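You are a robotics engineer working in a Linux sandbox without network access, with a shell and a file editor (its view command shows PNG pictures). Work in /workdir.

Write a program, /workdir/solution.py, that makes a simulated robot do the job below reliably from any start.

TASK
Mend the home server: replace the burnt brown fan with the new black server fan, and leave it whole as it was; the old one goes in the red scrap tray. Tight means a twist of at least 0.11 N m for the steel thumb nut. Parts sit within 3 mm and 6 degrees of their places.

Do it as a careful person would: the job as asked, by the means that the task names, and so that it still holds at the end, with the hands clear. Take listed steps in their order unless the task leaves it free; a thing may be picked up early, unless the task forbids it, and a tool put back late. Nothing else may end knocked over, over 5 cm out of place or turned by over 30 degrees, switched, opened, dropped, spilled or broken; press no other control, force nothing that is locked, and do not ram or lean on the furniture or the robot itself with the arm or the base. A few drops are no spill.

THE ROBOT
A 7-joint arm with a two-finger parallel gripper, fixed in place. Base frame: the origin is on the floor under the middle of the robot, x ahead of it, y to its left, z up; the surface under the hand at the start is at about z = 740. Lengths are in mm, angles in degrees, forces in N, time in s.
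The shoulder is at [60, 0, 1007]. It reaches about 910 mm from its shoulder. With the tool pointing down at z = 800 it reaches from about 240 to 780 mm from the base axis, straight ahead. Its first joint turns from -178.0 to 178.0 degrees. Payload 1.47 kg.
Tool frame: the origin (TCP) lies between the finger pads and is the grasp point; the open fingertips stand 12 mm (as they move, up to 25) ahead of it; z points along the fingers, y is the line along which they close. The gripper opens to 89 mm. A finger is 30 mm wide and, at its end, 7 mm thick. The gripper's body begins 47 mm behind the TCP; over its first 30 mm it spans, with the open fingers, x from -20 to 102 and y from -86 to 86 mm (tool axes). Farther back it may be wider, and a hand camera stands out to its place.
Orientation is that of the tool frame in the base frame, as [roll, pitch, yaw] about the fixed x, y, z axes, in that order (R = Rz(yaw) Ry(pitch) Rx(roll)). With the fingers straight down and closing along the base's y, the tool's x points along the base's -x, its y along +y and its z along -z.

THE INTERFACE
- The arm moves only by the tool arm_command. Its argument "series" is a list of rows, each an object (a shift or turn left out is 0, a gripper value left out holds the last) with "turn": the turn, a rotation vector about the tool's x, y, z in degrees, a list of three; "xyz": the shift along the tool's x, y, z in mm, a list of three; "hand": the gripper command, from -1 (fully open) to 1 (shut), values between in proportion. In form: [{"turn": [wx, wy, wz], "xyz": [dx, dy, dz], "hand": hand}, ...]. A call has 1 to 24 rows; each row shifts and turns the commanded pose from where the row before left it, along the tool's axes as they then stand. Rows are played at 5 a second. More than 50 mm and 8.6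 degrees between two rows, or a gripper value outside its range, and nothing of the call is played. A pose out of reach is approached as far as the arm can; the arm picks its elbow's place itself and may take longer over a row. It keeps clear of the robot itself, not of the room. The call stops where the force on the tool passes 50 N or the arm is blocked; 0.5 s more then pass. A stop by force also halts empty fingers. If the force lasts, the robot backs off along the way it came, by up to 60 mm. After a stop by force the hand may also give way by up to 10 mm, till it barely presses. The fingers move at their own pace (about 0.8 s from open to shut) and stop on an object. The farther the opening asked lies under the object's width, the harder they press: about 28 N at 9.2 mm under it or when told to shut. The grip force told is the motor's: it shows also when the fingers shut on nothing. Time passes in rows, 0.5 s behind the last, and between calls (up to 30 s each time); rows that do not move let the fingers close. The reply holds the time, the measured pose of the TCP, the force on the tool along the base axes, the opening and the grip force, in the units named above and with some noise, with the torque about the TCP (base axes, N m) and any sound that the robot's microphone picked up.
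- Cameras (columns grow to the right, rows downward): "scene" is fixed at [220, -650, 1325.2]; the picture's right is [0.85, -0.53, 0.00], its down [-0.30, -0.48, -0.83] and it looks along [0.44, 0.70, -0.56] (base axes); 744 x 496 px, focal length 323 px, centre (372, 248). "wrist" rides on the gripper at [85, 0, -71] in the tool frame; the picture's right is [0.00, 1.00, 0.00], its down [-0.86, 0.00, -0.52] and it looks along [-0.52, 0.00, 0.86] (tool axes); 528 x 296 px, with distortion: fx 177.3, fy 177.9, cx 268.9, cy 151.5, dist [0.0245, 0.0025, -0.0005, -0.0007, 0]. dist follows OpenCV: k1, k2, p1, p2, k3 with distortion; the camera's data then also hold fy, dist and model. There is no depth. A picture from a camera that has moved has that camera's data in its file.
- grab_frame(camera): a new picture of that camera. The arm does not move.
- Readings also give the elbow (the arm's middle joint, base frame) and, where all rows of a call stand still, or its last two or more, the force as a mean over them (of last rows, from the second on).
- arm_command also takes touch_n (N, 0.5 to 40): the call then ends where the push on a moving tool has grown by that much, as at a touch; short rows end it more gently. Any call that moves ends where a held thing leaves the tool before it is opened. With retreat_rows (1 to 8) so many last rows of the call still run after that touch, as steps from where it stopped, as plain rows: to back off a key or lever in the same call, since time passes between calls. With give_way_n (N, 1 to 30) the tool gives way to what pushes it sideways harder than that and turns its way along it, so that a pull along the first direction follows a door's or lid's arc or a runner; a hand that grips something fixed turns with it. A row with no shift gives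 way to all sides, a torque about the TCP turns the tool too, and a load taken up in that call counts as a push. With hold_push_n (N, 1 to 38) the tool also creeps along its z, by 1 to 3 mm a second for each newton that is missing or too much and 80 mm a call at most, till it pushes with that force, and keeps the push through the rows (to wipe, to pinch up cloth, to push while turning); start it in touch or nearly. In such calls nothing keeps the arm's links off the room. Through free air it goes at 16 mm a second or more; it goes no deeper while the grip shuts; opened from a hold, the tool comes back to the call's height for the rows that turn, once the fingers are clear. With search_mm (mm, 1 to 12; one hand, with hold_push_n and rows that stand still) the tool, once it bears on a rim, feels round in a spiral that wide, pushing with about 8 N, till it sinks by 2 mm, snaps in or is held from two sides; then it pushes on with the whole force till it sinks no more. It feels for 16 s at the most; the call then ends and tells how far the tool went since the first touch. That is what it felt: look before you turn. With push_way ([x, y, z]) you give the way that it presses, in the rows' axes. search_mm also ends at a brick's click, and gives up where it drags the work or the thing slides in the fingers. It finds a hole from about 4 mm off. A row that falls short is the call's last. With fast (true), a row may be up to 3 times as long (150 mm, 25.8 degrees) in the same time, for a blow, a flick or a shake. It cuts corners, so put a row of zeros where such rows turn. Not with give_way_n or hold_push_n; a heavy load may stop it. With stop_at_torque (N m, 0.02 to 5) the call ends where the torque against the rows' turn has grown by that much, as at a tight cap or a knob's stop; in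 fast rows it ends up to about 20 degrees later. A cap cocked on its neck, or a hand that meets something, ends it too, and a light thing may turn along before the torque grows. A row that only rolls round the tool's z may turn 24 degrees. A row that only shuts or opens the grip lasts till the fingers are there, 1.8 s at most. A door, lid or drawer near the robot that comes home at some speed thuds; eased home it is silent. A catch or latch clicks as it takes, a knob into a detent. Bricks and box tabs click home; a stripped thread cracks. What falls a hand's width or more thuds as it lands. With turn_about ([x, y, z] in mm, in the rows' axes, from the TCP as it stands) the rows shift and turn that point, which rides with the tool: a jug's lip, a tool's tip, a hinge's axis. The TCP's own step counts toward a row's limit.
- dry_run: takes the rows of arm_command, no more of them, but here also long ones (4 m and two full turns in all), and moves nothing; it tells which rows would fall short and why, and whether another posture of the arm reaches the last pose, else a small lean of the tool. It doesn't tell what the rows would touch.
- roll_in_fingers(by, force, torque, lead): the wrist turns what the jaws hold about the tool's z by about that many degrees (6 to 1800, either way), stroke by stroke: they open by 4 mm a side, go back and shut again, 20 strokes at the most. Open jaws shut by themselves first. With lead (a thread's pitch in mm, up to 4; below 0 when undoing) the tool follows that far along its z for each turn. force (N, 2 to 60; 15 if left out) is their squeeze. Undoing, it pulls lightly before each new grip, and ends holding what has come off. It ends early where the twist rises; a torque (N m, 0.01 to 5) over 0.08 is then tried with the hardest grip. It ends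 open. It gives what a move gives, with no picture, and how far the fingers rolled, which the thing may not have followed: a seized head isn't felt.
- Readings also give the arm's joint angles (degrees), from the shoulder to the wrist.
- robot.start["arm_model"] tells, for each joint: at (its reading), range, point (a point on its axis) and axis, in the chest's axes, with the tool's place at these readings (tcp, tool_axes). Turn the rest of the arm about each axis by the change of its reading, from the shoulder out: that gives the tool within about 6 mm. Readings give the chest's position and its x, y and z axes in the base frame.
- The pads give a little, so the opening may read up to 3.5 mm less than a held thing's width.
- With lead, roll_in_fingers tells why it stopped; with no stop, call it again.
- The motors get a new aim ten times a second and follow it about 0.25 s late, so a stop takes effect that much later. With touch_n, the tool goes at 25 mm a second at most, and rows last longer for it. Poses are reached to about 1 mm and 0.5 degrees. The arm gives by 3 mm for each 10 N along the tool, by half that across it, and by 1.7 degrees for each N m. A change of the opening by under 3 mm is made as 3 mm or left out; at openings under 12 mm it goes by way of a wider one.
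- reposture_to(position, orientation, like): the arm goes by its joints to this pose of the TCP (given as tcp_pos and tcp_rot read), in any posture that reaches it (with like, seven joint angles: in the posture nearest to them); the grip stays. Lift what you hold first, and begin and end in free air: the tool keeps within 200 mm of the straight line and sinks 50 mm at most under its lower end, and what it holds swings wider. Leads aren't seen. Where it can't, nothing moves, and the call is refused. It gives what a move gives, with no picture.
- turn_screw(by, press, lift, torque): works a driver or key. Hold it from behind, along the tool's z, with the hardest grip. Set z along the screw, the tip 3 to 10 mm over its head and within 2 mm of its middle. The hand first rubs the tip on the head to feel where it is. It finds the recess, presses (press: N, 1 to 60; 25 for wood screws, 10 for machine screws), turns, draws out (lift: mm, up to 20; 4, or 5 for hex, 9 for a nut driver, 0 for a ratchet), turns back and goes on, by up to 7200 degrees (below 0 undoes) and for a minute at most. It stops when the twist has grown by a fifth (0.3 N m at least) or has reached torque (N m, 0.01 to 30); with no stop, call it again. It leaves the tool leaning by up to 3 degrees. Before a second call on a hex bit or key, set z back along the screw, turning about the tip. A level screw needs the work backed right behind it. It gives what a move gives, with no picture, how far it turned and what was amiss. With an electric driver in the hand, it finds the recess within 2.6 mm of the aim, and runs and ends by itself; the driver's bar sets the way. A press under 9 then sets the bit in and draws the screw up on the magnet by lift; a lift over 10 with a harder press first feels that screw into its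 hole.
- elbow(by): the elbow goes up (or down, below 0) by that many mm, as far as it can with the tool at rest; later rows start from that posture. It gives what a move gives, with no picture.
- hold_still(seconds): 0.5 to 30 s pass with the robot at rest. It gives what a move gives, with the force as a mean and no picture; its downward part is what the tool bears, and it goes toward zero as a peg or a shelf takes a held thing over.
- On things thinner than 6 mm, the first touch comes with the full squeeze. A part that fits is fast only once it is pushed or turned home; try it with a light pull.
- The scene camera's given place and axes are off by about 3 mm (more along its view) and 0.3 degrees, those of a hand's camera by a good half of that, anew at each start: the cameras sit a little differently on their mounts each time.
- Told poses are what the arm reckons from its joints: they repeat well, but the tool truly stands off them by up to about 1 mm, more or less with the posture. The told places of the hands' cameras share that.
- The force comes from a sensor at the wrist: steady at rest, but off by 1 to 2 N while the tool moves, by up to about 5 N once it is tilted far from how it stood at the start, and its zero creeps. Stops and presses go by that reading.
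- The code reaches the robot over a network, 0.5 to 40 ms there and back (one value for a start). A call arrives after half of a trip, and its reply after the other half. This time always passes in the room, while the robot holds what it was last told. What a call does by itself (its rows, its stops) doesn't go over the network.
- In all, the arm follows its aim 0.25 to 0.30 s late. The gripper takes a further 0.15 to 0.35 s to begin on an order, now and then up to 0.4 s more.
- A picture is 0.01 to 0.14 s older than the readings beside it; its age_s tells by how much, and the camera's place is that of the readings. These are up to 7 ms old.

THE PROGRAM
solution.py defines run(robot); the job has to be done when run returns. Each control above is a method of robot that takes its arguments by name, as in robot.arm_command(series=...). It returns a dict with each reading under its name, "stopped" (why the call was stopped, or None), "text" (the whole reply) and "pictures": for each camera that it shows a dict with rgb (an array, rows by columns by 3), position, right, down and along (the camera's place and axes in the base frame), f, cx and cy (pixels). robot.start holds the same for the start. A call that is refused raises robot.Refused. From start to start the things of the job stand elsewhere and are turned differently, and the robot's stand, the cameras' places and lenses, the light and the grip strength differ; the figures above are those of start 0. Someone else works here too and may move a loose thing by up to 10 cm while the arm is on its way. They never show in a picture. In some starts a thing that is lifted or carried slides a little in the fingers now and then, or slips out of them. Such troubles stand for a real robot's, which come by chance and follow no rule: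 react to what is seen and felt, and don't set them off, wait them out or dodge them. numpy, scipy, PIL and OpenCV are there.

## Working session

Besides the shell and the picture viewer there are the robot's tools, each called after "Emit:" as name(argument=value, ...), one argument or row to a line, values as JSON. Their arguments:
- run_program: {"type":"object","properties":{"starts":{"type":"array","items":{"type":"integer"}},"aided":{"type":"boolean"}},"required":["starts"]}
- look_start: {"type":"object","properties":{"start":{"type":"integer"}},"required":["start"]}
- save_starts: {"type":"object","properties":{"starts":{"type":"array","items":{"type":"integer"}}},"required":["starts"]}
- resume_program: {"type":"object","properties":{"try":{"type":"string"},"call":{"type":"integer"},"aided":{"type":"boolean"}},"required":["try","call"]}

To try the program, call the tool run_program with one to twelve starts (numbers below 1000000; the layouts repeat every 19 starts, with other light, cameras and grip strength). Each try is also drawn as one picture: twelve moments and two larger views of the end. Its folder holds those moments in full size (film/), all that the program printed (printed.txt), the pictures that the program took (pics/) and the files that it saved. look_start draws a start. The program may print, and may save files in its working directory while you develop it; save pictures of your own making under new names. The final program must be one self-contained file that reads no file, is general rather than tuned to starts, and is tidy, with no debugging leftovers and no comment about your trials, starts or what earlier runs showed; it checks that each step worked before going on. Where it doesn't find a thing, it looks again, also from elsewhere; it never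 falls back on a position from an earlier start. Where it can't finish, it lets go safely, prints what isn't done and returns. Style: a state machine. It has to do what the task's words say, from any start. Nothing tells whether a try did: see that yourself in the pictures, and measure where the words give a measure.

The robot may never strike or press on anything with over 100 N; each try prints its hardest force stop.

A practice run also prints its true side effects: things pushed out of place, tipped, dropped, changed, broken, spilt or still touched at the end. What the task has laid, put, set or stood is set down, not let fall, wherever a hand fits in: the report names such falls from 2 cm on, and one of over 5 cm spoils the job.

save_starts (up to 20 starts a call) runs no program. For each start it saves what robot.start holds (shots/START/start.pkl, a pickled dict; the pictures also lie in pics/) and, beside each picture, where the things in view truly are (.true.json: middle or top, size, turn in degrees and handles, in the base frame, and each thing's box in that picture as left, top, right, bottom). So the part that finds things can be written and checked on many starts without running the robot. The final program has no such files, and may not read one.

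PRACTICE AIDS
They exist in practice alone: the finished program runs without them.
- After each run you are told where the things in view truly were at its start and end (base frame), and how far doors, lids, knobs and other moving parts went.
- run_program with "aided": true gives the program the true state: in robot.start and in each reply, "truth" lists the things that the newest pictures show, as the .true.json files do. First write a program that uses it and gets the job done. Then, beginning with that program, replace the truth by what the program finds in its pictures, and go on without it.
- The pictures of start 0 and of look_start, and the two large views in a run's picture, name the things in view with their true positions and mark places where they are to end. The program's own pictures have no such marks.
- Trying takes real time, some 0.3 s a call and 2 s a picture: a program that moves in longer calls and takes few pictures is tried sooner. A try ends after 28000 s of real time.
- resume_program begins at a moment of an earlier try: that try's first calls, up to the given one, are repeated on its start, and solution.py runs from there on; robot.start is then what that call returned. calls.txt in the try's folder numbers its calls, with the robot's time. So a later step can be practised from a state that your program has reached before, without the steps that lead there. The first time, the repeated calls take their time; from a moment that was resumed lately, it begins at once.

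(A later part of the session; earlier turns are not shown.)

```bash
cd /workdir && cat dev/src/d_tumble.py dev/src/e_arm.py
```

```text
# ---------------------------------------------------------------- parts that have fallen

@dataclass
class Skin:
    """Points all over a part, counted from its middle, each with its outward normal and the area it stands for."""
    points: np.ndarray
    normals: np.ndarray
    areas: np.ndarray

    @classmethod
    def of_blocks(cls, *blocks):
        rows = []
        for size, level in blocks:
            for axis, normal in enumerate(np.eye(3)):
                counts = [1 if other == axis else int(np.ceil(size[other] / 5)) for other in range(3)]
                grid = np.stack(np.meshgrid(*[(np.arange(n) + 0.5) / n - 0.5 for n in counts]), -1).reshape(-1, 3)
                area = np.prod(size) / size[axis] / len(grid)
                rows += [((point + side * normal / 2) * size + level * UP, side * normal, area)
                         for point in grid for side in (-1, 1)]
        return cls(*map(np.array, zip(*rows)))

    @classmethod
    def of_cylinder(cls, radius, height):
        spokes = [at(towards(angle), 0) for angle in range(0, 360, 15)]
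        rows = [(radius * spoke + share * height * UP, spoke, 2 * np.pi * radius * height / 4 / len(spokes))
                for spoke in spokes for share in (-0.375, -0.125, 0.125, 0.375)]
        rows += [(share * radius * spoke + side * height / 2 * UP, side * UP, share * np.pi * radius ** 2 / len(spokes))
                 for spoke in spokes for share in (0.25, 0.75) for side in (-1, 1)]
        return cls(*map(np.array, zip(*rows)))


@dataclass
class Body:
    """A part's middle and its own axes, however it lies."""
    centre: np.ndarray
    axes: np.ndarray

    def points(self, skin):
        return self.centre + skin.points @ self.axes.T


def changed(plan, earlier):
    """Where a plan differs from an earlier one of the same place by more than light and a small shift explain."""
    now, before = (cv2.GaussianBlur(each.rgb, (0, 0), 0.7) for each in (plan, earlier))
    both = plan.seen & earlier.seen
    before *= np.median((plan.grey[both] + 1) / (earlier.grey[both] + 1))
    near = np.ones((3, 3), np.uint8)
    excess = np.maximum(now - cv2.dilate(before, near), cv2.erode(before, near) - now).max(axis=2)
    return np.clip(excess / (0.1 * brightness(before) + 5) - 1, 0, 1) * both


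class Sight:
    """What one plan says for (1) and against (-1) a part showing at each of its places."""

    def __init__(self, plan, painted, foreign, veil):
        self.plan, self.veil = plan, veil
        self.evidence = (foreign * painted - (1 - foreign) * (1 - 0.85 * painted)) * plan.seen

    def read(self, points, blur=0.0):
        evidence = cv2.GaussianBlur(self.evidence, (0, 0), blur / self.plan.step) if blur else self.evidence
        return self.plan.read(evidence, points) * (points[..., 2] > self.plan.read(self.veil, points) - 5)


def agreement(sights, skin, centres, turns, scale=1.0):
    """For many poses of a part: the evidence within its outlines in all sights, and the area of those outlines."""
    points = centres[:, None] + scale * skin.points @ turns.transpose(0, 2, 1)
    evidence = area = 0
    for sight in sights:
        rays = sight.plan.camera - centres
        rays = np.einsum('pj,pjk->pk', rays / np.linalg.norm(rays, axis=1, keepdims=True), turns)
        shown = np.maximum(rays @ skin.normals.T, 0) * skin.areas * scale ** 2
        evidence, area = evidence + (sight.read(points) * shown).sum(axis=1), area + shown.sum(axis=1)
    return evidence, area


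def fit_body(sights, skin, start):
    """The pose near a point in which a part's outlines best cover the evidence, by climbing from many guesses."""
    random = np.random.default_rng(0)
    extent = skin.points.max(axis=0)
    lever = np.sqrt(extent @ extent - extent ** 2)
    turns = Rotation.random(1500, random).as_matrix()
    centres = start + random.normal(0, 2, (1500, 3))
    best = np.argsort(-agreement(sights, skin, centres, turns)[0])[:20]
    centres, turns = centres[best], turns[best]
    for stride in np.geomspace(6, 0.4, 30):
        steps = random.normal(0, stride, (20, 16, 6)) * (random.random((20, 16, 6)) < 0.5)
        steps[:, 0] = 0
        steps = steps.reshape(-1, 6)
        centres, turns = np.repeat(centres, 16, axis=0), np.repeat(turns, 16, axis=0)
        centres += np.einsum('pjk,pk->pj', turns, steps[:, :3] * np.maximum(extent / 25, 0.6))
        turns = turns @ Rotation.from_rotvec(steps[:, 3:] / lever).as_matrix()
        scores = agreement(sights, skin, centres, turns)[0].reshape(20, 16)
        best = np.arange(20) * 16 + scores.argmax(axis=1)
        centres, turns = centres[best], turns[best]
    best = scores.max(axis=1).argmax()
    return Body(centres[best], turns[best])


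def find_body(sights, skin, xy, levels):
    """A part in any pose over the given places and levels, alone in its patch of evidence; or None."""
    extent = skin.points.max(axis=0)
    grid = np.stack([np.column_stack([xy, np.full(len(xy), level)]) for level in levels])
    score = np.mean([sight.read(grid, extent.min() / 2) for sight in sights], axis=0).ravel()
    grid = grid.reshape(-1, 3)
    for _ in range(3):
        if score.max() < 0.15:
            break
        near = np.linalg.norm(grid - grid[score.argmax()], axis=1) < 2 * extent.max() + 5
        body = fit_body(sights, skin, np.average(grid[near], 0, np.maximum(score[near] - score.max() / 2, 0)))
        (evidence, area), (enlarged, _) = (agreement(sights, skin, body.centre[None], body.axes[None], scale)
                                           for scale in (1, 1.6))
        if evidence > 0.25 * area and enlarged < 1.25 * evidence:
            return body
        score[near] = 0
    return None


def arrow_up(sights, body):
    """The fan's body with its third axis through the face that bears the arrow, or else through the least seen one."""
    along = np.linspace(-9, 9, 7)[:, None] * body.axes[:, 1]
    faces = []
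    for turn in (0, 90, 180, 270):
        axes = body.axes @ Rotation.from_euler('y', turn, degrees=True).as_matrix()
        middle = body.centre + FAN_HEIGHT / 2 * axes[:, 2]
        stripes = middle + np.arange(-14, 15, 2)[:, None, None] * axes[:, 0] + along
        shown = [(sight.plan.camera - middle) @ axes[:, 2] / np.linalg.norm(sight.plan.camera - middle)
                 for sight in sights]
        contrasts = []
        for sight, share in zip(sights, shown):
            if share > 0.25 and sight.plan.read(sight.plan.seen, stripes).min() > 0.9:
                shades = sight.plan.read(sight.plan.grey, stripes).mean(axis=1) + 10
                contrasts.append(shades.max() / np.median(shades))
        faces.append((np.mean(contrasts) if contrasts else 1.8 - 0.2 * max(shown), axes))
    return Body(body.centre, max(faces, key=lambda face: face[0])[1])


# ---------------------------------------------------------------- the arm

class Dropped(Exception):
    """The held thing has left the fingers."""


class Failed(Exception):
    """A step did not work; it may be tried again."""


class Hopeless(Exception):
    """The job cannot be finished."""


@dataclass
class Pose:
    point: np.ndarray
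    z: float
    facing: float
    lean: float = 0.0
    tilt: float = 0.0

    @property
    def position(self):
        return at(self.point, self.z)

    @property
    def axes(self):
        return pointing_down(self.facing, self.lean, self.tilt)

    def at_height(self, z):
        return replace(self, z=z)

    def hand(self, opening):
        return self.position + hand_outline(opening) @ self.axes.T


class Arm:
    """Moves in the base frame, by keeping track of the commanded pose that the rows count from."""

    def __init__(self, robot):
        self.robot = robot
        self.reading = robot.start
        self.aim, self.aim_axes = self.position, self.axes
        self.holding = False
        model = robot.start['arm_model']
        joints = np.array(model['point'], float)
        along = np.array(model['tool_axes'], float)[2]
        hand = np.array(model['tcp']) - joints[4]
        self.shoulder = np.array(robot.start['chest position']) + joints[0] @ np.array(robot.start['chest axes'])
        self.span = np.linalg.norm(joints[3] - joints[1]) + np.linalg.norm(joints[4] - joints[3])
        self.hand_length = abs(hand @ along)
        self.hand_offset = np.linalg.norm(np.cross(hand, along))

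    @property
    def position(self):
        return np.array(self.reading['tcp_pos'], float)

    @property
    def axes(self):
        return Rotation.from_euler('xyz', self.reading['tcp_rot'], degrees=True).as_matrix()

    @property
    def pose(self):
        """The commanded pose, rid of slight slants."""
        facing, pitch, roll = Rotation.from_matrix(self.aim_axes).as_euler('ZYX', degrees=True)
        lean, tilt = (angle if abs(angle) > 4 else 0.0 for angle in (-pitch, wrap(roll - 180)))
        return Pose(self.aim[:2], self.aim[2], facing, lean, tilt)

    @property
    def opening(self):
        return float(self.reading['grip_width'])

    def bearing(self, point):
        return heading(np.subtract(point[:2], self.shoulder[:2]))

    def radius(self, point):
        return distance(point, self.shoulder)

    def twist(self, point, facing):
        """How far the last joint stands from its middle."""
        return wrap(facing - self.bearing(point))

    def reaches(self, pose, margin=8.0):
        along = pose.axes[:, 2]
        flange = pose.position - self.hand_length * along - self.shoulder
        across = flange - (flange @ along) * along
        wrist = flange - self.hand_offset * across / np.linalg.norm(across)
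        return np.linalg.norm(wrist) < self.span - margin and self.radius(pose.point) > 300

    def leaning(self, point, heights, facing):
        """The most upright pose that reaches the point at all of these heights, or None."""
        outward = np.sign(np.cos(np.radians(self.twist(point, facing))))
        for lean in (0, 5, 10, 15, 20, 25, 30, 35):
            poses = [Pose(point, z, facing, outward * lean) for z in heights]
            if all(map(self.reaches, poses)) and poses[0].lean > -16:
                return poses[0]
        return None

    def play(self, way, opening=None, **limits):
        """Plays one call through the given places and axes of the tool; returns whether it was stopped."""
        start, rows = self.aim, []
        for position, axes in way:
            shift = np.round((position - self.aim) @ self.aim_axes, 1)
            turn = np.round(Rotation.from_matrix(self.aim_axes.T @ axes).as_rotvec(degrees=True), 1)
            rows.append({'xyz': shift.tolist(), 'turn': turn.tolist()})
            self.aim = self.aim + self.aim_axes @ shift
            self.aim_axes = self.aim_axes @ Rotation.from_rotvec(turn, degrees=True).as_matrix()
        if opening is not None:
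            rows[0]['hand'] = float(np.clip(1 - 2 * opening / FULL_OPENING, -1, 1))
        self.reading = self.robot.arm_command(series=rows, **limits)
        stopped = bool(self.reading['stopped'])
        line = self.aim - start
        if stopped and 'touch_n' in limits and line @ line > 1:
            self.aim = start + line * np.clip((self.position - start) @ line / (line @ line), 0, 1)
        elif stopped or 'hold_push_n' in limits:
            self.aim, self.aim_axes = self.position, self.axes
        pressing = np.linalg.norm(self.reading['force']) > 2
        if np.linalg.norm(self.aim - self.position) > (5.0 if pressing else 1.8):
            self.aim = self.position
        if Rotation.from_matrix(self.aim_axes.T @ self.axes).magnitude() > np.radians(2.0 if pressing else 0.8):
            self.aim_axes = self.axes
        if self.holding and (self.opening < 7 or 'left the tool' in str(self.reading['stopped'])):
            self.holding = False
            raise Dropped
        return stopped

    def way_through(self, poses, step):
        way, position, axes = [], self.aim, self.aim_axes
        for pose in poses:
            swing = (self.twist(pose.point, pose.facing) - self.twist(position, heading(axes[:, 1]) + 90)
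                     + wrap(self.bearing(pose.point) - self.bearing(position)))
            swing = np.radians(swing) * UP
            tilt = (Rotation.from_rotvec(-swing) * Rotation.from_matrix(pose.axes @ axes.T)).as_rotvec()
            shift = pose.position - position
            turn = np.degrees(np.linalg.norm(swing) + np.linalg.norm(tilt))
            count = int(max(np.linalg.norm(shift) / step, turn / 8.2)) + 1
            for share in np.arange(1, count + 1) / count:
                turned = Rotation.from_rotvec(swing * share) * Rotation.from_rotvec(tilt * share)
                way.append((position + shift * share, turned.as_matrix() @ axes))
            position, axes = way[-1]
        return way + way[-1:]

    def move(self, *poses, step=35.0, opening=None):
        """Goes through free air by way of the poses."""
        for _ in range(2):
            way = self.way_through(poses, step)
            while way:
                count = 20 if 24 < len(way) < 28 else 24
                rows, way = way[:count], way[count:]
                before = (self.aim, self.aim_axes)
                if self.play(rows, opening):
                    raise Failed('the arm was stopped on its way: %s' % self.reading['stopped'])
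                if np.linalg.norm(self.reading['force']) > 10:
                    self.play([before, *rows][-2:-6:-1])
                    raise Failed('the hand met something on its way')
            if np.linalg.norm(self.position - poses[-1].position) < 1.8:
                return
            poses = poses[-1:]
        if np.linalg.norm(self.position - poses[-1].position) > 4:
            raise Failed('a pose is out of reach')

    def feel(self, z, force, step=1.5):
        """Goes straight down or up to a height; returns whether a touch of that force came first."""
        heights = np.linspace(self.aim[2], z, int(abs(z - self.aim[2]) / step) + 2)[1:]
        way = [(at(self.aim, height), self.aim_axes) for height in heights]
        return any(self.play(way[first:first + 24], touch_n=force) for first in range(0, len(way), 24))

    def feel_in(self, force):
        """Searches round the place of a touch till the held part sinks in."""
        self.play([(self.aim, self.aim_axes)] * 4, hold_push_n=force, search_mm=4)

    def roll(self, angle, sink=0.0, per_row=23.5, **limits):
        """Turns about the tool's axis, clockwise from above; returns whether a limit stopped it."""
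        count = int(abs(angle) / per_row) + 1
        return self.play([(self.aim + sink * share * self.aim_axes[:, 2],
                           self.aim_axes @ Rotation.from_euler('z', angle * share, degrees=True).as_matrix())
                          for share in np.arange(1, count + 1) / count], **limits)

    def weight(self):
        """The downward pull on the tool at rest."""
        self.reading = self.robot.hold_still(seconds=0.5)
        return -float(self.reading['force'][2])

    def set_fingers(self, opening):
        self.holding = False
        self.play([(self.aim, self.aim_axes)], opening)

    def grip(self, width, light=False):
        """Shuts on a thing of this width; returns whether that is what the fingers met."""
        self.set_fingers(width - 6 if light else 0)
        return width - 4 < self.opening < width + 2

    def lift_elbow(self):
        """Brings the elbow back up when it has wandered far to one side."""
        if abs(self.reading['joint angles'][2]) > 45:
            self.reading = self.robot.elbow(by=100)
```

```bash
cd /workdir && sed -n 1,420p dev/src/f_job.py
```

```text
# ---------------------------------------------------------------- the job

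@dataclass(eq=False)
class Kind:
    """A kind of part. Gripped `width` wide, it has the TCP `hold` over its underside; it is seen by a face
    `mark` over its underside, and that is `seat` over the table when it is fitted."""
    size: tuple
    height: float
    width: float
    opening: float
    hold: float
    mark: float
    seat: float
    skin: Skin


NUT = Kind((NUT_WIDTH, NUT_WIDTH), NUT_HEIGHT, NUT_WIDTH, 36, 27.0, NUT_HEIGHT, BAR_SEAT + BAR_PLATE,
           Skin.of_cylinder(NUT_WIDTH / 2, NUT_HEIGHT))
BAR = Kind(BAR_SIZE, HANDLE_TOP, HANDLE_SIZE[1], 30, 30.0, BAR_PLATE, BAR_SEAT,
           Skin.of_blocks(((*BAR_SIZE, BAR_PLATE), (BAR_PLATE - HANDLE_TOP) / 2),
                          ((*HANDLE_SIZE, HANDLE_TOP - BAR_PLATE), BAR_PLATE / 2)))
FAN = Kind(FAN_SIZE, FAN_HEIGHT, FAN_SIZE[1], 44, 45.0, FAN_HEIGHT, FAN_SEAT,
           Skin.of_blocks(((*FAN_SIZE, FAN_HEIGHT), 0)))

TRAVEL = 120.0
SURVEY = 150.0
LOOK = 200.0
OVERVIEW = 345.0
LEANS = (0, -22, 22, 45, 58)
TILTS = (-55, 55)
STROKE = 200.0
STROKE_LEAD = PITCH * STROKE / 360
LOOSE_NUT_RISE = 5.0
SEATED_TORQUE = 0.12
TIGHT_TORQUE = 0.2
PATIENCE = 12


@dataclass(eq=False)
class Part:
    """`place` is one of: server, hand, table, tray, lost. The fields from `hold` on tell how it sits in the hand."""
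    name: str
    kind: Kind
    place: str
    slot: float = 0.0
    tight: bool = True
    frame: Frame = None
    body: Body = None
    misses: list = field(default_factory=list)
    hold: float = 0.0
    offset: float = 0.0
    flipped: bool = False
    tries_left: int = 0


class Job:
    """The state machine: each state is a method that returns the next one."""

    def __init__(self, robot):
        self.robot = robot
        self.arm = Arm(robot)
        self.mount = np.zeros(6)
        self.table_z = 740.0
        self.server = self.table = self.tray = None
        self.stations, self.surveys = {}, {}
        self.air = 0.0
        self.nuts = [Part(name, NUT, 'server', side * STUD_SPAN / 2)
                     for name, side in (('left nut', -1), ('right nut', 1))]
        self.bar = Part('bar', BAR, 'server')
        self.old_fan = Part('burnt fan', FAN, 'server')
        self.new_fan = Part('new fan', FAN, 'lost')
        self.parts = [*self.nuts, self.bar, self.old_fan, self.new_fan]
        self.part = None
        self.visits = Counter()

    def run(self):
        state = self.find_server
        while state:
            self.visits[state, self.part] += 1
            if state != self.choose and self.visits[state, self.part] > PATIENCE:
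                break
            try:
                state = state()
            except Dropped:
                print('%s: the %s slipped' % (state.__name__, self.part.name))
                self.part.place, self.part.frame = 'lost', Frame(self.arm.position, self.arm.pose.facing)
                state = self.recover
            except (Failed, self.robot.Refused) as trouble:
                print('%s: %s' % (state.__name__, trouble))
                state = self.recover
            except Hopeless as trouble:
                print(trouble)
                break
        if state:
            self.give_up()

    # ------------------------------------------------------------ looking

    def z(self, height):
        return self.table_z + height

    def snap(self):
        view = View(self.robot.grab_frame(camera='wrist')['pictures']['wrist'], self.mount)
        view.hide_fingers(self.arm.position, self.arm.axes, self.arm.opening)
        if self.arm.holding:
            length = BAR_SIZE[0] / 2 if self.part.kind is BAR else 22
            corners = [(x, y, z) for x in (-length, length) for y in np.array((-0.5, 0.5)) * (self.arm.opening + 5)
                       for z in (self.part.kind.hold + 5, self.part.kind.hold - self.part.kind.mark - 2)]
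            view.hide(self.arm.position + np.array(corners) @ self.arm.axes.T)
        return view

    def look(self, pose, opening=None):
        self.travel(pose, opening)
        return self.snap()

    def travel(self, pose, opening=None):
        """Goes to a pose, over everything that stands on the table."""
        here, safe = self.arm.pose, self.z(TRAVEL)
        way = [pose]
        if distance(here.point, pose.point) > 12 or abs(wrap(here.facing - pose.facing)) > 12:
            if here.z < safe - 1:
                self.arm.move(here.at_height(safe))
            if pose.z < safe - 1:
                way.insert(0, pose.at_height(safe))
        self.arm.move(*way, opening=opening)

    def overview(self, bearing, radius=560.0):
        point = self.arm.shoulder[:2] + min(radius, 620.0) * towards(bearing)
        return Pose(point, self.z(OVERVIEW), bearing, 20)

    def station(self, u, height=TRAVEL, turn=180):
        return Pose(self.server.point(u), self.z(height), self.server.yaw + turn)

    def high_station(self):
        return self.overview(self.arm.bearing(self.server.origin), self.arm.radius(self.server.origin) - 30)

    def locate(self, u, turn=180):
        """Hovers over a place on the bar's line and finds the server anew; returns the view from there."""
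        for _ in range(5):
            view = self.look(self.station(u, turn=turn))
            found = self.stations[round(u), turn].find(view, self.server)
            if found is None:
                found = self.stations['high'].find(self.look(self.high_station()), self.server)
                if found is None:
                    raise Failed('the server is not where it was')
                self.server = found
                continue
            settled = distance(found.point(u), self.server.point(u)) < 2 and abs(found.yaw - self.server.yaw) < 1
            self.server = found
            if settled:
                return view
        raise Failed('the server could not be located')

    def map_table(self, spread=22):
        middle = self.high_station()
        side = 1 if self.arm.bearing(self.arm.position) > middle.facing else -1
        views = [self.look(self.overview(middle.facing + swing * spread, self.arm.radius(middle.point)),
                           None if self.arm.holding else FULL_OPENING) for swing in (side, 0, -side)]
        self.table = Table(views, self.server, self.table_z)

    def relief(self):
        """What is known to stand on the table, but for the part in question."""
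        blocks = [(self.server.moved(u, v), size, height) for u, v, *size, height in CASE_BLOCKS]
        blocks += [(self.server.moved(u), FAN_SIZE, FAN_SEAT + FAN_HEIGHT) for u in FAN_SLOTS if u != self.old_fan.slot]
        if self.tray:
            length, width = TRAY_SIZE
            blocks += [(self.tray, TRAY_SIZE, TRAY_FLOOR)]
            blocks += [(self.tray.moved(side * length / 2), (6, width), TRAY_RIM) for side in (-1, 1)]
            blocks += [(self.tray.moved(0, side * width / 2), (length, 6), TRAY_RIM) for side in (-1, 1)]
        for part in self.parts:
            if part is not self.part and part.place in ('server', 'table', 'tray'):
                frame, level = (self.server.moved(part.slot), part.kind.seat) if part.place == 'server' else (part.frame, 0)
                blocks += [(frame, part.kind.size, level + part.kind.mark)]
                blocks += [(frame, HANDLE_SIZE, level + HANDLE_TOP)] * (part.kind is BAR)
        return Relief(self.table, blocks)

    def lookout(self, point, height, facing=None):
        """The pose nearest to one over the point that is in reach and clear of tall things."""
        bearing, relief = self.arm.bearing(point), self.relief()
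        if facing is None:
            facing = bearing + (90 if self.arm.twist(self.arm.position, self.arm.pose.facing) > 0 else -90)
        for inward in range(0, 400, 15):
            pose = Pose(point - inward * towards(bearing), self.z(height), facing)
            if self.arm.reaches(pose) and relief.clearance(pose.hand(FULL_OPENING)) > 15:
                return pose
        raise Failed('there is no pose to look from')

    def survey(self, frame, height):
        """Views of a place from four sides."""
        sides = [frame.moved(0, v, turn) for turn, v in ((180, -60), (180, 60), (0, 60), (0, -60))]
        if abs(wrap(self.arm.pose.facing - frame.yaw)) < 90:
            return [self.look(self.lookout(side.point(30), height, side.yaw), FULL_OPENING) for side in sides[::-1]][::-1]
        return [self.look(self.lookout(side.point(30), height, side.yaw), FULL_OPENING) for side in sides]

    def survey_server(self):
        """Plans of the server from four sides, without the places of the nuts."""
        middle = self.server.moved(0, CASE_OFFSET)
        views = self.survey(middle, SURVEY)
        for view, nut in product(views, self.nuts):
            view.hide(at(self.server.point(nut.slot), self.z(NUT.seat + NUT_HEIGHT / 2)) + 1.25 * NUT.skin.points)
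        return [Plan(view, middle, self.z(20), (260, 230), 1.0) for view in views]

    def paint(self, rgb):
        """How well each colour suits the part in question."""
        if self.part is self.bar:
            return blueness(rgb)
        if self.part is self.old_fan:
            return brownness(rgb)
        if self.part is self.new_fan:
            return self.table.darkness(rgb) * (1 - brownness(rgb))
        return greyness(rgb) * (1 - self.table.darkness(rgb))

    def spot(self, view, guess, within):
        """The frame of the part, if it stands upright on the table near the guess."""
        part = self.part
        z = self.z(part.kind.mark)
        if part.kind is FAN:
            frame = find_fan(view, guess, z, within)
        elif part.kind is BAR:
            frame = find_bar(view, guess, z, within)
        else:
            point = find_nut(view, guess.origin, z, within)
            frame = None if point is None else Frame(point)
        if frame is None:
            return None
        outline = frame.corners(np.multiply(part.kind.size, 0.8))
        if self.relief().height(np.vstack([outline, frame.origin])).any() or not self.table.read(self.table.top, frame.origin):
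            return None
        plan = Plan(view, frame, z, 40, 1.0)
        middle = box(plan.u, plan.v, *part.kind.size) < -2
        beside = plan.seen & (box(plan.u, plan.v, *part.kind.size) > 8)
        suits = self.paint(plan.rgb)[middle].mean() > 0.4
        return frame if suits and self.table.shows_bare(plan)[beside].mean() > 0.25 else None

    def offset_in_hand(self, part, view):
        """How far the held part seems to sit along the tool's x, or None."""
        view = View(view.picture, self.mount)
        hand = Frame(self.arm.position, self.arm.pose.facing)
        z = self.arm.position[2] - part.kind.hold + part.kind.mark
        if part.kind is NUT:
            point = find_nut(view, hand.origin, z, 10)
        elif part.kind is FAN:
            frame = find_fan(view, hand.moved(0, 0, 180 * part.flipped), z, 14, 0)
            point = frame and frame.origin
        else:
            frame, score = find_shape(view, hand.moved(STUD_SPAN / 2), z, 12, 0, bar_hole_shape, 10, blueness, 0.1, (0.4,))
            point = frame.point(-STUD_SPAN / 2) if score > 0.5 else None
        return None if point is None else float(hand.local(point)[0])

    # ------------------------------------------------------------ getting to know the scene

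    def find_server(self):
        """Finds the blue bar between its nuts, and makes sure of it from a second viewpoint."""
        around, z = self.arm.shoulder[:2], self.z(BAR_SEAT + 8)
        sightings = [entry for picture in self.robot.start['pictures'].values()
                     for entry in find_clamped_bars(View(picture), around, z, 780, 2)]
        sightings = [frame for frame, _ in sorted(sightings, key=lambda entry: -entry[1])]
        first = self.arm.bearing(self.arm.position)
        bearings = [self.arm.bearing(frame.origin) for frame in sightings[:2]]
        bearings += [first + swing for swing in (-35, 0, -70, 35, -100)]
        self.arm.move(self.arm.pose.at_height(max(self.arm.pose.z, self.z(OVERVIEW))), opening=FULL_OPENING)
        for bearing in bearings:
            pose = self.overview(bearing)
            found = find_clamped_bars(self.look(pose), pose.point, z, 350, 1)
            if not found or found[0][1] < 0.7:
                continue
            frame = found[0][0]
            second = self.look(self.overview(self.arm.bearing(frame.origin) + 12))
            again = find_clamped_bars(second, frame.origin, z, 30, 1)
            if again and again[0][1] > 0.75 and distance(again[0][0].origin, frame.origin) < 15:
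                tangent = self.arm.bearing(frame.origin) - 90
                self.server = Frame(again[0][0].origin, tangent + wrap(again[0][0].yaw - tangent, 180))
                return self.calibrate
        raise Hopeless('The server is not to be seen.')

    def calibrate(self):
        """Views both nuts from all round and touches one; that fixes the camera's mount, the studs and the height."""
        left, right = (nut.slot for nut in self.nuts)
        sightings = []

        def sight(pose, within):
            view = self.look(pose)
            points = [find_nut(view, self.server.point(u), self.z(NUT_TOP), within) for u in (left, right)]
            sightings.extend((view.picture, side, view.project(at(point, self.z(NUT_TOP))))
                             for side, point in zip((-1, 1), points) if point is not None)
            return view, points

        _, points = sight(self.station(0, TRAVEL + 40, 90), 22)
        if any(point is None for point in points) or abs(distance(*points) - STUD_SPAN) > 12:
            raise Failed('the two nuts are not to be seen')
        self.server = Frame(np.mean(points, axis=0), self.server.yaw + wrap(heading(points[1] - points[0]) - self.server.yaw))
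        for u in (right, left):
            sight(self.station(u, turn=0), 12)
        views = {(round(u), turn): sight(self.station(u, turn=turn), 12)[0]
                 for u, turn in ((0, 0), (0, 180), (right, 180), (left, 180))}
        if len(sightings) < 8:
            raise Failed('the nuts were seen too seldom')
        self.mount, self.server, _ = calibrate(sightings, self.server, self.z(NUT_TOP))
        self.table_z = self.touch_top(left, NUT_TOP) - NUT_TOP
        self.mount, self.server, misfit = calibrate(sightings, self.server, self.z(NUT_TOP))
        if misfit > 0.5:
            raise Failed('the views of the nuts disagree')
        for key, view in views.items():
            view.remount(self.mount)
            self.stations[key] = Likeness(view, self.server, self.z(30))
        self.map_table()
        self.stations['high'] = Likeness(self.table.views[1], self.server, self.z(30))
        self.tray = self.seek_tray()
        return self.choose

    def touch_top(self, u, height):
        """The level of something on the bar's line, expected at that height, felt with the shut fingers."""
        facing = self.arm.pose.facing
        pose = Pose(self.server.point(u), self.z(height + FINGER_TIP + 14), facing)
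        self.travel(pose.at_height(self.z(TRAVEL)), 0)
        self.arm.move(pose)
        if not self.arm.feel(pose.z - 24, 3):
            raise Failed('nothing was felt under the fingers')
        top = self.arm.position[2] - FINGER_TIP + 0.5
        self.arm.move(pose.at_height(self.z(TRAVEL)))
        return top

    # ------------------------------------------------------------ what comes next

    def choose(self):
        self.arm.lift_elbow()
        if self.part and self.part.place == 'hand':
            return self.use_for(self.part)
        if self.part and self.part.place == 'lost':
            return self.search_nearby if self.part.frame else self.search_table
        if NUT not in self.surveys or self.old_fan.place == 'tray' and FAN not in self.surveys:
            return self.memorise
        if self.old_fan.place == 'server':
            self.part = next(part for part in (*self.nuts, self.bar, self.old_fan) if part.place == 'server')
            return {NUT: self.undo_nut, BAR: self.lift_bar, FAN: self.pull_fan}[self.part.kind]
        for self.part in (self.old_fan, self.new_fan, self.bar, *self.nuts):
            if self.part.place in ('table', 'lost'):
                return self.fetch if self.part.place == 'table' else self.choose
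            if not self.part.tight:
                return self.tighten_nut
        return self.inspect

    def use_for(self, part):
        if part is self.old_fan:
            return self.scrap_fan
        if part.tries_left == 0:
            return self.park
        part.tries_left -= 1
        return {NUT: self.fit_nut, BAR: self.fit_bar, FAN: self.fit_fan}[part.kind]

    def memorise(self):
        """Notes how the server looks, whole for the nuts and open for the fan, to tell later what fell into it."""
        self.travel(self.station(0), FULL_OPENING)
        self.locate(0)
        self.surveys[FAN if self.old_fan.place == 'tray' else NUT] = self.survey_server()
        return self.choose

    def recover(self):
        """Gets the hand clear after a setback."""
        if not self.arm.holding and self.arm.opening > 3 and self.arm.reading['finger_force'] > 5:
            self.arm.set_fingers(self.arm.opening + 12)
        self.arm.move(self.arm.pose.at_height(max(self.arm.pose.z, self.z(TRAVEL))), step=15)
        return self.choose if self.table else self.find_server

    # ------------------------------------------------------------ taking and leaving parts

    def lower_round(self, pose, opening, above=22):
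        """Lowers the open fingers round a part, ready to stop at a touch."""
        self.travel(pose.at_height(pose.z + above), opening)
        if self.arm.feel(pose.z, 6, step=4) and self.arm.position[2] > pose.z + 2.5:
            raise Failed('the fingers met something beside the %s' % self.part.name)

    def now_holds(self, hold, tries_left=0):
        self.arm.holding, self.part.place = True, 'hand'
        self.part.hold, self.part.offset, self.part.tries_left = hold, 0.0, tries_left

    def take(self, tries_left=0):
        """Grips the part between the fingers and notes how it sits."""
        part = self.part
        if not self.arm.grip(part.kind.width):
            raise Failed('the fingers did not close on the %s' % part.name)
        self.now_holds(part.kind.hold, tries_left)
        part.offset = self.offset_in_hand(part, self.snap()) or 0.0

    def pull_out(self, place):
        """Lifts the gripped part off its place; one that sticks is left there."""
        if self.arm.feel(self.arm.pose.z + 20, 10, step=3):
            self.let_go(place)
            raise Failed('the %s sticks' % self.part.name)

    def set_down(self, pose):
        """Lowers the held part till it stands, at about the pose's height."""
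        self.travel(pose.at_height(pose.z + 20))
        if not self.arm.feel(pose.z - 20, 3, step=2):
            raise Failed('the %s found nothing to stand on' % self.part.name)

    def let_go(self, place):
        part, pose = self.part, self.arm.pose
        if pose.tilt:
            self.arm.move(pose.at_height(pose.z + 8))
        self.arm.set_fingers(self.arm.opening + 16)
        part.place, part.frame = place, Frame(pose.point, pose.facing).moved(part.offset, 0, 180 * part.flipped)
        self.arm.move(pose.at_height(max(pose.z + 30, self.z(TRAVEL))))

    def parking(self, near, roomy=False):
        """The pose over bare table nearest to a given one, with room for the held part and the hand; or None."""
        table, kind, relief = self.table, self.part.kind, self.relief()
        room, headroom = table.room(table.bare & (relief.height(table.xy) == 0)), table.room(~table.tall)
        points = table.xy[::3, ::3].reshape(-1, 2)
        points = points[table.read(room, points) > 25]
        radius = np.linalg.norm(points - self.arm.shoulder[:2], axis=1)
        bearing = np.degrees(np.arctan2(*(points - self.arm.shoulder[:2]).T[::-1]))
        turns, costs = range(-90, 91, 15), []
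        for turn in turns:
            ends = points[:, None] + np.linspace(-0.5, 0.5, 9)[:, None] * kind.size[0] * towards(near.facing + turn)
            clearance = np.minimum(table.read(room, ends).min(axis=1), table.read(room, points) - 10)
            twist = np.abs(wrap(near.facing + turn - bearing))
            cost = (np.linalg.norm(points - near.point, axis=1) + abs(turn) + 8 * np.maximum(twist - 110, 0)
                    + 12 * np.maximum(42 + 20 * roomy - clearance, 0) + 3 * roomy * np.maximum(radius - 560, 0)
                    + 5 * np.maximum(140 - table.read(headroom, points), 0))
```

```bash
cd /workdir && sed -n 420,900p dev/src/f_job.py
```

```text
                    + 5 * np.maximum(140 - table.read(headroom, points), 0))
            costs.append(np.where((clearance > 15) & (radius > 380) & (radius < 700), cost, np.inf))
        low = max(kind.hold, 2 - replace(near, z=0).hand(kind.opening)[:, 2].min())
        for choice in np.argsort(costs, axis=None)[:2000]:
            turn, index = divmod(choice, len(points))
            pose = replace(near, point=points[index], z=self.z(low), facing=near.facing + turns[turn])
            if (np.isfinite(costs[turn][index]) and self.arm.reaches(pose) and self.arm.reaches(pose.at_height(self.z(SURVEY)))
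                    and relief.clearance(pose.hand(kind.opening + 20)) > -10 * bool(pose.tilt) - 2):
                return pose
        return None

    def clear_parking(self, near, roomy=False):
        """Hovers over a parking place and makes sure that it is still bare; returns its pose."""
        for _ in range(4):
            pose = self.parking(near, roomy)
            if pose is None:
                raise Hopeless('There is no room on the table for the %s.' % self.part.name)
            view = self.look(pose.at_height(max(self.z(TRAVEL), self.arm.pose.z)))
            half = (max(self.part.kind.size[0] / 2 + 10, 28), 30)
            plan = Plan(view, Frame(pose.point, pose.facing), self.table_z, half, 2.0)
            taken = opened(plan.seen & ~self.table.shows_bare(plan), 5) > 0
            if not taken.any():
                break
            self.table.bare &= Frame(plan.xy[taken].mean(axis=0)).gap(self.table.xy, (0, 0)) > 45
        return pose

    def park(self):
        """Stands the held part on the table."""
        self.set_down(self.clear_parking(self.arm.pose).at_height(self.z(self.part.hold)))
        self.let_go('table')
        return self.choose

    def grasp_for(self, part):
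        """The best upright pose that takes a part from the table ready for fitting, or None."""
        frame, kind, relief = part.frame, part.kind, self.relief()
        if kind is NUT:
            facings = [self.arm.bearing(frame.origin) + twist for twist in (100, 70, 35, 0, -35, -70, -100)]
        else:
            facings = sorted((frame.yaw, frame.yaw + 180), key=lambda facing: abs(self.arm.twist(frame.origin, facing)) > 100)
        for pose in (Pose(frame.origin, self.z(kind.hold), facing) for facing in facings):
            if (abs(self.arm.twist(pose.point, pose.facing)) < 150 and self.arm.reaches(pose.at_height(self.z(TRAVEL)))
                    and min(relief.clearance(pose.hand(kind.opening + more)) for more in (0, 8)) > 1):
                return pose
        return None

    def fetch(self):
        """Takes a part from the table, looking again till it lies where the hand is."""
        part = self.part
        for _ in range(6):
            grasp = self.grasp_for(part)
            pose = grasp or self.lookout(part.frame.origin, TRAVEL)
            close = distance(self.arm.position, pose.point) < 15
            height = grasp.z + 45 if grasp and close else self.z(TRAVEL)
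            view = self.look(pose.at_height(height), 60 if part.kind is FAN else 44)
            found = self.spot(view, part.frame, 20) or self.spot(view, part.frame, 110)
            if found is None:
                part.place = 'lost'
                return self.search_nearby
            if part.kind is not FAN:
                found = Frame(found.origin, part.frame.yaw + wrap(found.yaw - part.frame.yaw, 180) * (part.kind is BAR))
            steady = distance(found.origin, part.frame.origin) < 3 and abs(wrap(found.yaw - part.frame.yaw)) < 4
            part.frame = found
            if close and steady:
                break
        else:
            raise Failed('the %s does not hold still' % part.name)
        grasp = self.grasp_for(part)
        if grasp is None:
            part.body = Body(at(found.origin, self.z(part.kind.height / 2)),
                             Rotation.from_euler('z', found.yaw, degrees=True).as_matrix())
            return self.shift
        part.flipped = abs(wrap(grasp.facing - part.frame.yaw)) > 135
        self.lower_round(grasp, part.kind.opening)
        self.take(tries_left=2)
        self.arm.move(grasp.at_height(self.z(TRAVEL)), step=20)
        return self.choose

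    # ------------------------------------------------------------ parts that have gone astray

    def search_nearby(self):
        """Looks for the part on the table round the place where it was last."""
        part = self.part
        if case_gap(self.server, part.frame.origin) == 0:
            return self.search_server
        view = self.look(self.lookout(part.frame.origin, LOOK), FULL_OPENING)
        return (self.found_standing([view], part.frame, 20) or self.found_standing([view], part.frame, 120)
                or self.examine(part.frame.origin) or self.search_server)

    def search_server(self):
        """Looks for the part on and in the server."""
        part = self.part
        self.travel(self.station(part.slot * (part.kind is NUT)), FULL_OPENING)
        view = self.locate(part.slot * (part.kind is NUT))
        if part.kind is NUT and find_nut(view, self.server.point(part.slot), self.z(NUT_TOP + LOOSE_NUT_RISE), 5) is not None:
            part.place = 'server'
            return self.choose
        plans = self.survey_server()
        earlier = [] if part in (self.bar, self.old_fan) else self.surveys[part.kind]
        places = self.server.moved(0, CASE_OFFSET).point(*np.mgrid[-160:161:4, -132:133:4]).reshape(-1, 2)
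        return self.found_lying(plans, map(changed, plans, earlier), places, range(9, 76, 6)) or self.search_table

    def search_table(self):
        """Looks over the whole table, from other places each time, and then closely at whatever might be the part."""
        part = self.part
        self.map_table((22, 34, 12)[(self.visits[self.search_table, part] - 1) % 3])
        relief = self.relief()
        places = [point for point in self.table.patches(self.paint, part.kind.height + 5) if relief.height(point) <= TRAY_FLOOR]
        for point in places[:8] * (part.kind is FAN):
            if self.found_standing(self.table.views, Frame(point), 50):
                return self.choose
        for point in places[:4]:
            state = self.examine(point)
            if state:
                return state
        raise Failed('the %s is not to be seen' % part.name)

    def examine(self, point):
        """Views a place on the table from all round; returns the next state if the part lies near it."""
        table = self.table
        views = self.survey(Frame(point, self.arm.bearing(point) - 90), TRAVEL)
        plans = [Plan(view, Frame(point), self.table_z, 180 + self.part.kind.size[0] / 2, 1.0) for view in views]
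        places = point + np.mgrid[-112:113:4, -112:113:4].reshape(2, -1).T
        places = places[table.read(table.top & ~table.tall, places) & (case_gap(self.server, places) > 0)]
        relief = self.relief()
        foreign = [~table.shows_bare(plan) & (relief.veil(plan) < self.z(8)) for plan in plans]
        if len(places) and self.found_lying(plans, foreign * (self.part not in (self.bar, self.old_fan)), places, range(7, 30, 5)):
            return self.found_standing(views, Frame(self.part.body.centre), 12) or self.shift
        return None

    def found_standing(self, views, guess, within):
        for view in views:
            frame = self.spot(view, guess, within)
            if frame:
                self.part.frame, self.part.place = frame, 'table'
                return self.choose
        return None

    def found_lying(self, plans, foreign, places, heights):
        """Fits the part to what has its colour and, where masks of that are given, does not belong there."""
        part, relief = self.part, self.relief()
        paints = [self.paint(plan.rgb) for plan in plans]
        sights = list(map(Sight, plans, paints, list(foreign) or paints, map(relief.veil, plans)))
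        part.body = find_body(sights, part.kind.skin, places, [self.z(height) for height in heights])
        if part.body is None:
            return None
        if part is self.new_fan:
            part.body = arrow_up(sights, part.body)
        part.frame = Frame(part.body.centre)
        return self.shift

    def grips(self, part):
        """The ways in which the hand can take the part as it lies, each as its cost, the pose, the opening,
        and the part's axes in the tool's once the pads have squared it."""
        body, relief, bearing = part.body, self.relief(), self.arm.bearing(part.body.centre)
        points, normals = body.points(part.kind.skin), part.kind.skin.normals @ body.axes.T
        aside, depth, margin = np.reshape(np.meshgrid(range(-14, 15, 2), (19, 11), (1, 3)), (3, -1))
        for twist in range(-140, 141, 10):
            facing = bearing + twist
            closing = at(towards(facing + 90), 0)
            across, square = (points - body.centre) @ closing, normals @ closing
            width = np.ptp(across)
            if square.max() < 0.7 or width > 64:
                continue
            middle = body.centre + closing * (across.max() + across.min()) / 2
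            faces = [side * square > square.max() - 0.03 for side in (-1, 1)]
            squared = Rotation.align_vectors(closing, normals[square.argmax()])[0].as_matrix() @ body.axes
            for lean, slack in product(LEANS, (16, 8)):
                axes = pointing_down(facing, lean)
                lowest = axes @ (-np.sign(lean) * FINGER_WIDTH / 2, 0, FINGER_TIP)
                tcps = middle - lowest + np.outer(aside, at(towards(facing), 0)) - np.outer(depth, UP)
                hand = np.vstack([hand_outline(width + slack), hand_outline(width)]) @ axes.T
                tcps[:, 2] += np.maximum(margin - relief.clearance(tcps[:, None] + hand), 0)
                x, _, z = np.moveaxis((points - tcps[:, None]) @ axes, -1, 0)
                on_pad = np.minimum(FINGER_TIP - z, FINGER_WIDTH / 2 - np.abs(x))
                cover = np.minimum(*(on_pad[:, face].max(axis=1) for face in faces))
                cost = (np.degrees(np.arccos(min(square.max(), 1))) + 0.2 * width + 0.05 * abs(twist) + 0.15 * abs(lean)
                        - 1.5 * slack - 5 * margin - 4 * np.minimum(cover, 10) - on_pad.mean(axis=1) / 2 * (part.kind is not BAR)
                        + 0.2 * np.abs(aside))
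                cost[(cover < 2.5) | np.any(z < -18 - np.abs(x) / 4, axis=1)] = np.inf
                best = tcps[cost.argmin()]
                pose = Pose(best[:2], best[2], facing, lean)
                if np.isfinite(cost.min()) and self.arm.reaches(pose) and self.arm.reaches(pose.at_height(self.z(TRAVEL))):
                    tried = sum(distance(miss.point, pose.point) < 20 and miss.lean == lean
                                and abs(wrap(miss.facing - facing, 180)) < 15 for miss in part.misses)
                    yield cost.min() + 40 * tried, pose, width + slack, axes.T @ squared

    def slant(self, part, axes):
        """How far from upright the part is with its axes like these."""
        rises = np.clip(axes[2], -1, 1)
        if part.kind is NUT:
            return np.degrees(np.arccos(abs(rises[2])))
        if part.kind is BAR:
            return np.degrees(np.arccos(rises[2]) + 3 * np.arcsin(abs(rises[0])))
        return np.degrees(np.arccos(rises[2])) * (part is self.new_fan)

    def shift(self):
        """Takes the part as it lies and lays it on open table, turned as far towards upright as the wrist allows."""
        part = self.part
        part.place, near = 'lost', Pose(part.body.centre[:2], 0, self.arm.bearing(part.body.centre))
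        slants = [replace(near, lean=lean) for lean in LEANS] + [replace(near, tilt=tilt) for tilt in TILTS]
        goals = [goal for goal in (self.parking(pose, roomy=True) for pose in slants) if goal]
        plans = [(cost + self.slant(part, goal.axes @ in_hand) ** 2 / 50 + 0.15 * abs(goal.lean) + 0.5 * abs(goal.tilt), grasp, opening, goal)
                 for (cost, grasp, opening, in_hand), goal in product(self.grips(part), goals)]
        if not plans:
            raise Failed('the hand cannot get at the %s' % part.name)
        _, grasp, opening, goal = min(plans, key=lambda plan: plan[0])
        part.misses.append(grasp)
        self.lower_round(grasp, opening, above=part.kind.height + 10)
        self.arm.set_fingers(0)
        if not 9 < self.arm.opening < opening - 4:
            raise Failed('the fingers did not close on the %s' % part.name)
        held = np.vstack([(part.body.points(part.kind.skin) - grasp.position) @ grasp.axes, hand_outline(self.arm.opening)])
        hangs = [-(held @ pose.axes[2]).min() for pose in (grasp, goal)]
        self.now_holds(hangs[1])
        self.pull_out('lost')
        part.misses.clear()
        carry = self.z(max(TRAVEL, 80 + max(hangs)))
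        self.arm.move(grasp.at_height(carry), step=20)
        if part is self.old_fan:
            return self.scrap_fan
        self.arm.move(goal.at_height(carry))
        self.set_down(goal.at_height(self.z(part.hold)))
        self.let_go('lost')
        return self.choose

    # ------------------------------------------------------------ taking the server apart

    def at_stroke_start(self, nut, rise, way):
        """Puts the open fingers round a nut on its stud, turned for a stroke (`way` 1 tightens, -1 undoes)."""
        self.travel(self.station(nut.slot), 60)
        view = self.locate(nut.slot)
        point = self.server.point(nut.slot)
        if find_nut(view, point, self.z(NUT_TOP + rise), 7) is None:
            nut.place, nut.frame = 'server' if nut.tight else 'lost', Frame(point)
            raise Failed('the %s is not on its stud' % nut.name)
        self.lower_round(Pose(point, self.z(NUT.seat + NUT.hold + rise), self.arm.bearing(point) + way * STROKE / 2),
                         NUT.opening)

    def wind_back(self, way):
        self.arm.set_fingers(30)
        pose = self.arm.pose
        self.arm.roll(self.arm.twist(pose.point, pose.facing) - way * STROKE / 2)

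    def undo_nut(self):
        """Turns a nut off, stroke by stroke, till a light pull shows that it is free."""
        nut = self.part
        self.at_stroke_start(nut, 0, -1)
        for stroke in range(20):
            if not self.arm.grip(NUT_WIDTH):
                raise Failed('the fingers did not close on the %s' % nut.name)
            nut.tight = False
            self.arm.roll(-STROKE, -STROKE_LEAD * (stroke * STROKE_LEAD < LOOSE_NUT_RISE))
            if stroke >= 9 and self.comes_free():
                self.now_holds(NUT.hold)
                self.arm.move(self.arm.pose.at_height(self.z(TRAVEL)), step=15)
                return self.park
            self.wind_back(-1)
        raise Failed('the %s does not come off' % nut.name)

    def comes_free(self):
        pose, rest = self.arm.pose, self.arm.weight()
        self.arm.move(pose.at_height(pose.z + 1.5))
        if self.arm.weight() - rest < 1.5 and not self.arm.feel(pose.z + 14, 4):
            return True
        self.arm.move(pose)
        return False

    def lift_bar(self):
        self.travel(self.station(0), 60)
        self.locate(0)
        self.bar.flipped = True
        self.lower_round(self.station(0, BAR.seat + BAR.hold), BAR.opening)
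        self.take()
        self.pull_out('server')
        self.arm.move(self.station(0), step=15)
        return self.park

    def pull_fan(self):
        """Tells the burnt fan by its colour and the airflow by the other fans' arrows, then pulls the fan."""
        fan, top = self.old_fan, self.z(FAN_SEAT + FAN_HEIGHT)
        self.travel(self.station(0), 60)
        view = self.locate(0)
        tops = [Plan(view, self.server.moved(u), top, (16, 11), 1.0).rgb for u in FAN_SLOTS]
        warmth = [float(np.mean(rgb[..., 0] - rgb[..., 2])) for rgb in tops]
        if max(warmth) - np.median(warmth) < 8:
            raise Failed('no fan looks burnt')
        fan.slot = self.new_fan.slot = FAN_SLOTS[int(np.argmax(warmth))]
        arrows = [find_fan(view, self.server.moved(u), top, 6) for u in FAN_SLOTS if u != fan.slot]
        arrows = [frame for frame in arrows if frame]
        if not arrows:
            raise Failed('the arrows on the sound fans are not to be seen')
        self.air = 180.0 * (abs(wrap(arrows[0].yaw - self.server.yaw)) > 90)
        fan.flipped = self.air == 0
        self.lower_round(self.station(fan.slot, FAN.seat + FAN.hold), FAN.opening)
        self.take()
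        self.pull_out('server')
        self.arm.move(self.station(fan.slot), step=15)
        return self.scrap_fan

    def seek_tray(self):
        for _ in range(2):
            for point in self.table.patches(redness, 90):
                for view in self.table.views:
                    tray = find_tray(view, Frame(point), self.z(TRAY_RIM - 8), 60)
                    if tray:
                        return tray
            self.map_table()
        raise Failed('the tray is not to be seen')

    def tray_pose(self):
        """The most upright pose that stands the held fan well inside the tray."""
        heights = [self.z(TRAY_FLOOR + self.old_fan.hold), self.z(TRAVEL)]
        here, relief, best = self.arm.pose, self.relief(), None
        for inward in (0, 14):
            point = self.tray.origin - inward * towards(self.arm.bearing(self.tray.origin))
            for turn in (0, 90, 180, 270):
                pose = self.arm.leaning(point, heights, self.tray.yaw + turn)
                twist = self.arm.twist(point, self.tray.yaw + turn)
                if pose and abs(twist) < 140:
                    cost = (10 * abs(pose.lean) + inward + 0.1 * abs(twist - self.arm.twist(here.point, here.facing))
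                            + 200 * (relief.clearance(pose.hand(FULL_OPENING - 20)) < 0))
                    if best is None or cost < best[0]:
                        best = (cost, pose)
        if best is None:
            raise Hopeless('The tray is out of reach.')
        return best[1]

    def scrap_fan(self):
        """Stands the burnt fan in the tray."""
        self.tray = self.tray or self.seek_tray()
        for _ in range(5):
            view = self.look(self.tray_pose().at_height(self.z(TRAVEL)))
            found = find_tray(view, self.tray, self.z(TRAY_RIM - 4), 120)
            if found is None:
                self.map_table()
                self.tray = self.seek_tray()
                continue
            steady = distance(found.origin, self.tray.origin) < 12 and abs(wrap(found.yaw - self.tray.yaw, 180)) < 10
            self.tray = found
            if steady:
                break
        else:
            raise Failed('the tray does not hold still')
        pose = self.tray_pose()
        self.set_down(pose)
        if self.arm.position[2] > pose.z + 15:
            raise Failed('the burnt fan met the rim of the tray')
        self.let_go('tray')
        self.check_tray(self.snap())
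        return self.choose

    def check_tray(self, view):
        plan = Plan(view, self.tray, self.z(TRAY_RIM), np.divide(TRAY_SIZE, 2), 1.0)
        if np.sum(brownness(plan.rgb) * plan.seen) < 250:
            self.part, self.old_fan.place = self.old_fan, 'lost'
            raise Failed('the burnt fan is not in the tray')

    # ------------------------------------------------------------ putting it together

    def insert(self, part, turn, rim, rest, force):
        """Lowers the held part into its place; `rim` and `rest` are its underside's heights at first contact and home."""
        view = self.locate(0 if part.kind is FAN else part.slot, turn)
        offset, hold = self.offset_in_hand(part, view), part.kind.hold
        if offset is not None and (part.kind is BAR or offset < part.offset):
            part.offset = offset
        elif offset is not None:
            camera = (view.position - self.arm.position) @ self.arm.axes
            hold += (offset - part.offset) * (hold - part.kind.mark - camera[2]) / (camera[0] - offset)
        facing = self.server.yaw + turn
        pose = Pose(self.server.point(part.slot) - part.offset * towards(facing), self.z(rim + hold + 12), facing)
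        self.arm.move(pose.at_height(self.z(TRAVEL)), pose, step=15)
        touched = self.arm.feel(self.z(rest + part.kind.hold - 4), force)
        if touched and self.arm.position[2] > self.z(rest + hold + 3):
            self.arm.feel_in(8)
        if not touched or self.arm.position[2] > self.z(rim + hold - 4):
            raise Failed('the %s did not go in' % part.name)

    def fit_fan(self):
        fan = self.new_fan
        turn = round(self.air + 180 * fan.flipped) % 360
        self.insert(fan, turn, FAN.seat + 14, FAN.seat, 5)
        self.arm.feel(self.arm.aim[2] - 6, 12)
        self.let_go('lost')
        view = self.locate(0, turn)
        seen = find_fan(view, self.server.moved(fan.slot, 0, self.air), self.z(FAN.seat + FAN.mark), 8, 10)
        if seen is None or distance(seen.origin, self.server.point(fan.slot)) > 2.5:
            raise Failed('the new fan does not sit in its socket')
        fan.place = 'server'
        return self.choose

    def fit_bar(self):
        self.insert(self.bar, 180 * self.bar.flipped, NUT_TOP, BAR.seat, 5)
        self.let_go('lost')
        if abs(self.touch_top(0, BAR.seat + HANDLE_TOP) - self.z(BAR.seat + HANDLE_TOP)) > 2:
            raise Failed('the bar does not sit on its studs')
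        self.bar.place = 'server'
        return self.choose

    def fit_nut(self):
        self.insert(self.part, 180, NUT_TOP, NUT.seat + LOOSE_NUT_RISE, 4)
        self.let_go('server')
        return self.tighten_nut

    def tighten_nut(self):
        """Runs a nut down with a light grip, tightens it with a hard one, and feels that it is home."""
        nut = self.part
        self.at_stroke_start(nut, LOOSE_NUT_RISE, 1)
        for stroke in range(20):
            if not self.arm.grip(NUT_WIDTH, light=True):
                raise Failed('the fingers did not close on the %s' % nut.name)
            if self.arm.roll(STROKE, STROKE_LEAD * (stroke * STROKE_LEAD < LOOSE_NUT_RISE), stop_at_torque=SEATED_TORQUE):
                break
            self.wind_back(1)
        else:
            raise Failed('the %s does not take its thread' % nut.name)
        self.wind_back(0)
        self.arm.grip(NUT_WIDTH)
        self.arm.roll(70, per_row=3, stop_at_torque=TIGHT_TORQUE)
        tight = 'torque' in str(self.arm.reading['stopped']) or self.arm.reading['wrist_torque'][2] > 0.16
        self.arm.set_fingers(NUT.opening)
        if not tight or abs(self.touch_top(nut.slot, NUT_TOP) - self.z(NUT_TOP)) > 1.5:
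            raise Failed('the %s is not home yet' % nut.name)
        nut.tight = True
        return self.choose

    # ------------------------------------------------------------ the end

    def inspect(self):
        """Looks into the tray once more and takes the hand clear."""
        view = self.look(self.lookout(self.tray.origin, LOOK), FULL_OPENING)
        self.tray = find_tray(view, self.tray, self.z(TRAY_RIM - 4), 120) or self.tray
        self.check_tray(view)
        self.travel(self.high_station())
        print('Done: the new fan is in, the bar is clamped, and the burnt fan is in the tray.')

    def give_up(self):
        """Tells what is left to do, stands down whatever is held and takes the hand clear."""
        wanted = {part: 'tray' if part is self.old_fan else 'server' for part in self.parts}
        print('Not done: ' + '; '.join('the %s is not %s' % (part.name, 'tight' if part.place == place else 'in the ' + place)
                                       for part, place in wanted.items() if part.place != place or not part.tight))
        for step in (self.park if self.arm.holding else self.recover, self.recover):
            try:
                step()
            except (Dropped, Failed, Hopeless, self.robot.Refused) as trouble:
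                print('%s: %s' % (step.__name__, trouble))


def run(robot):
    Job(robot).run()
```

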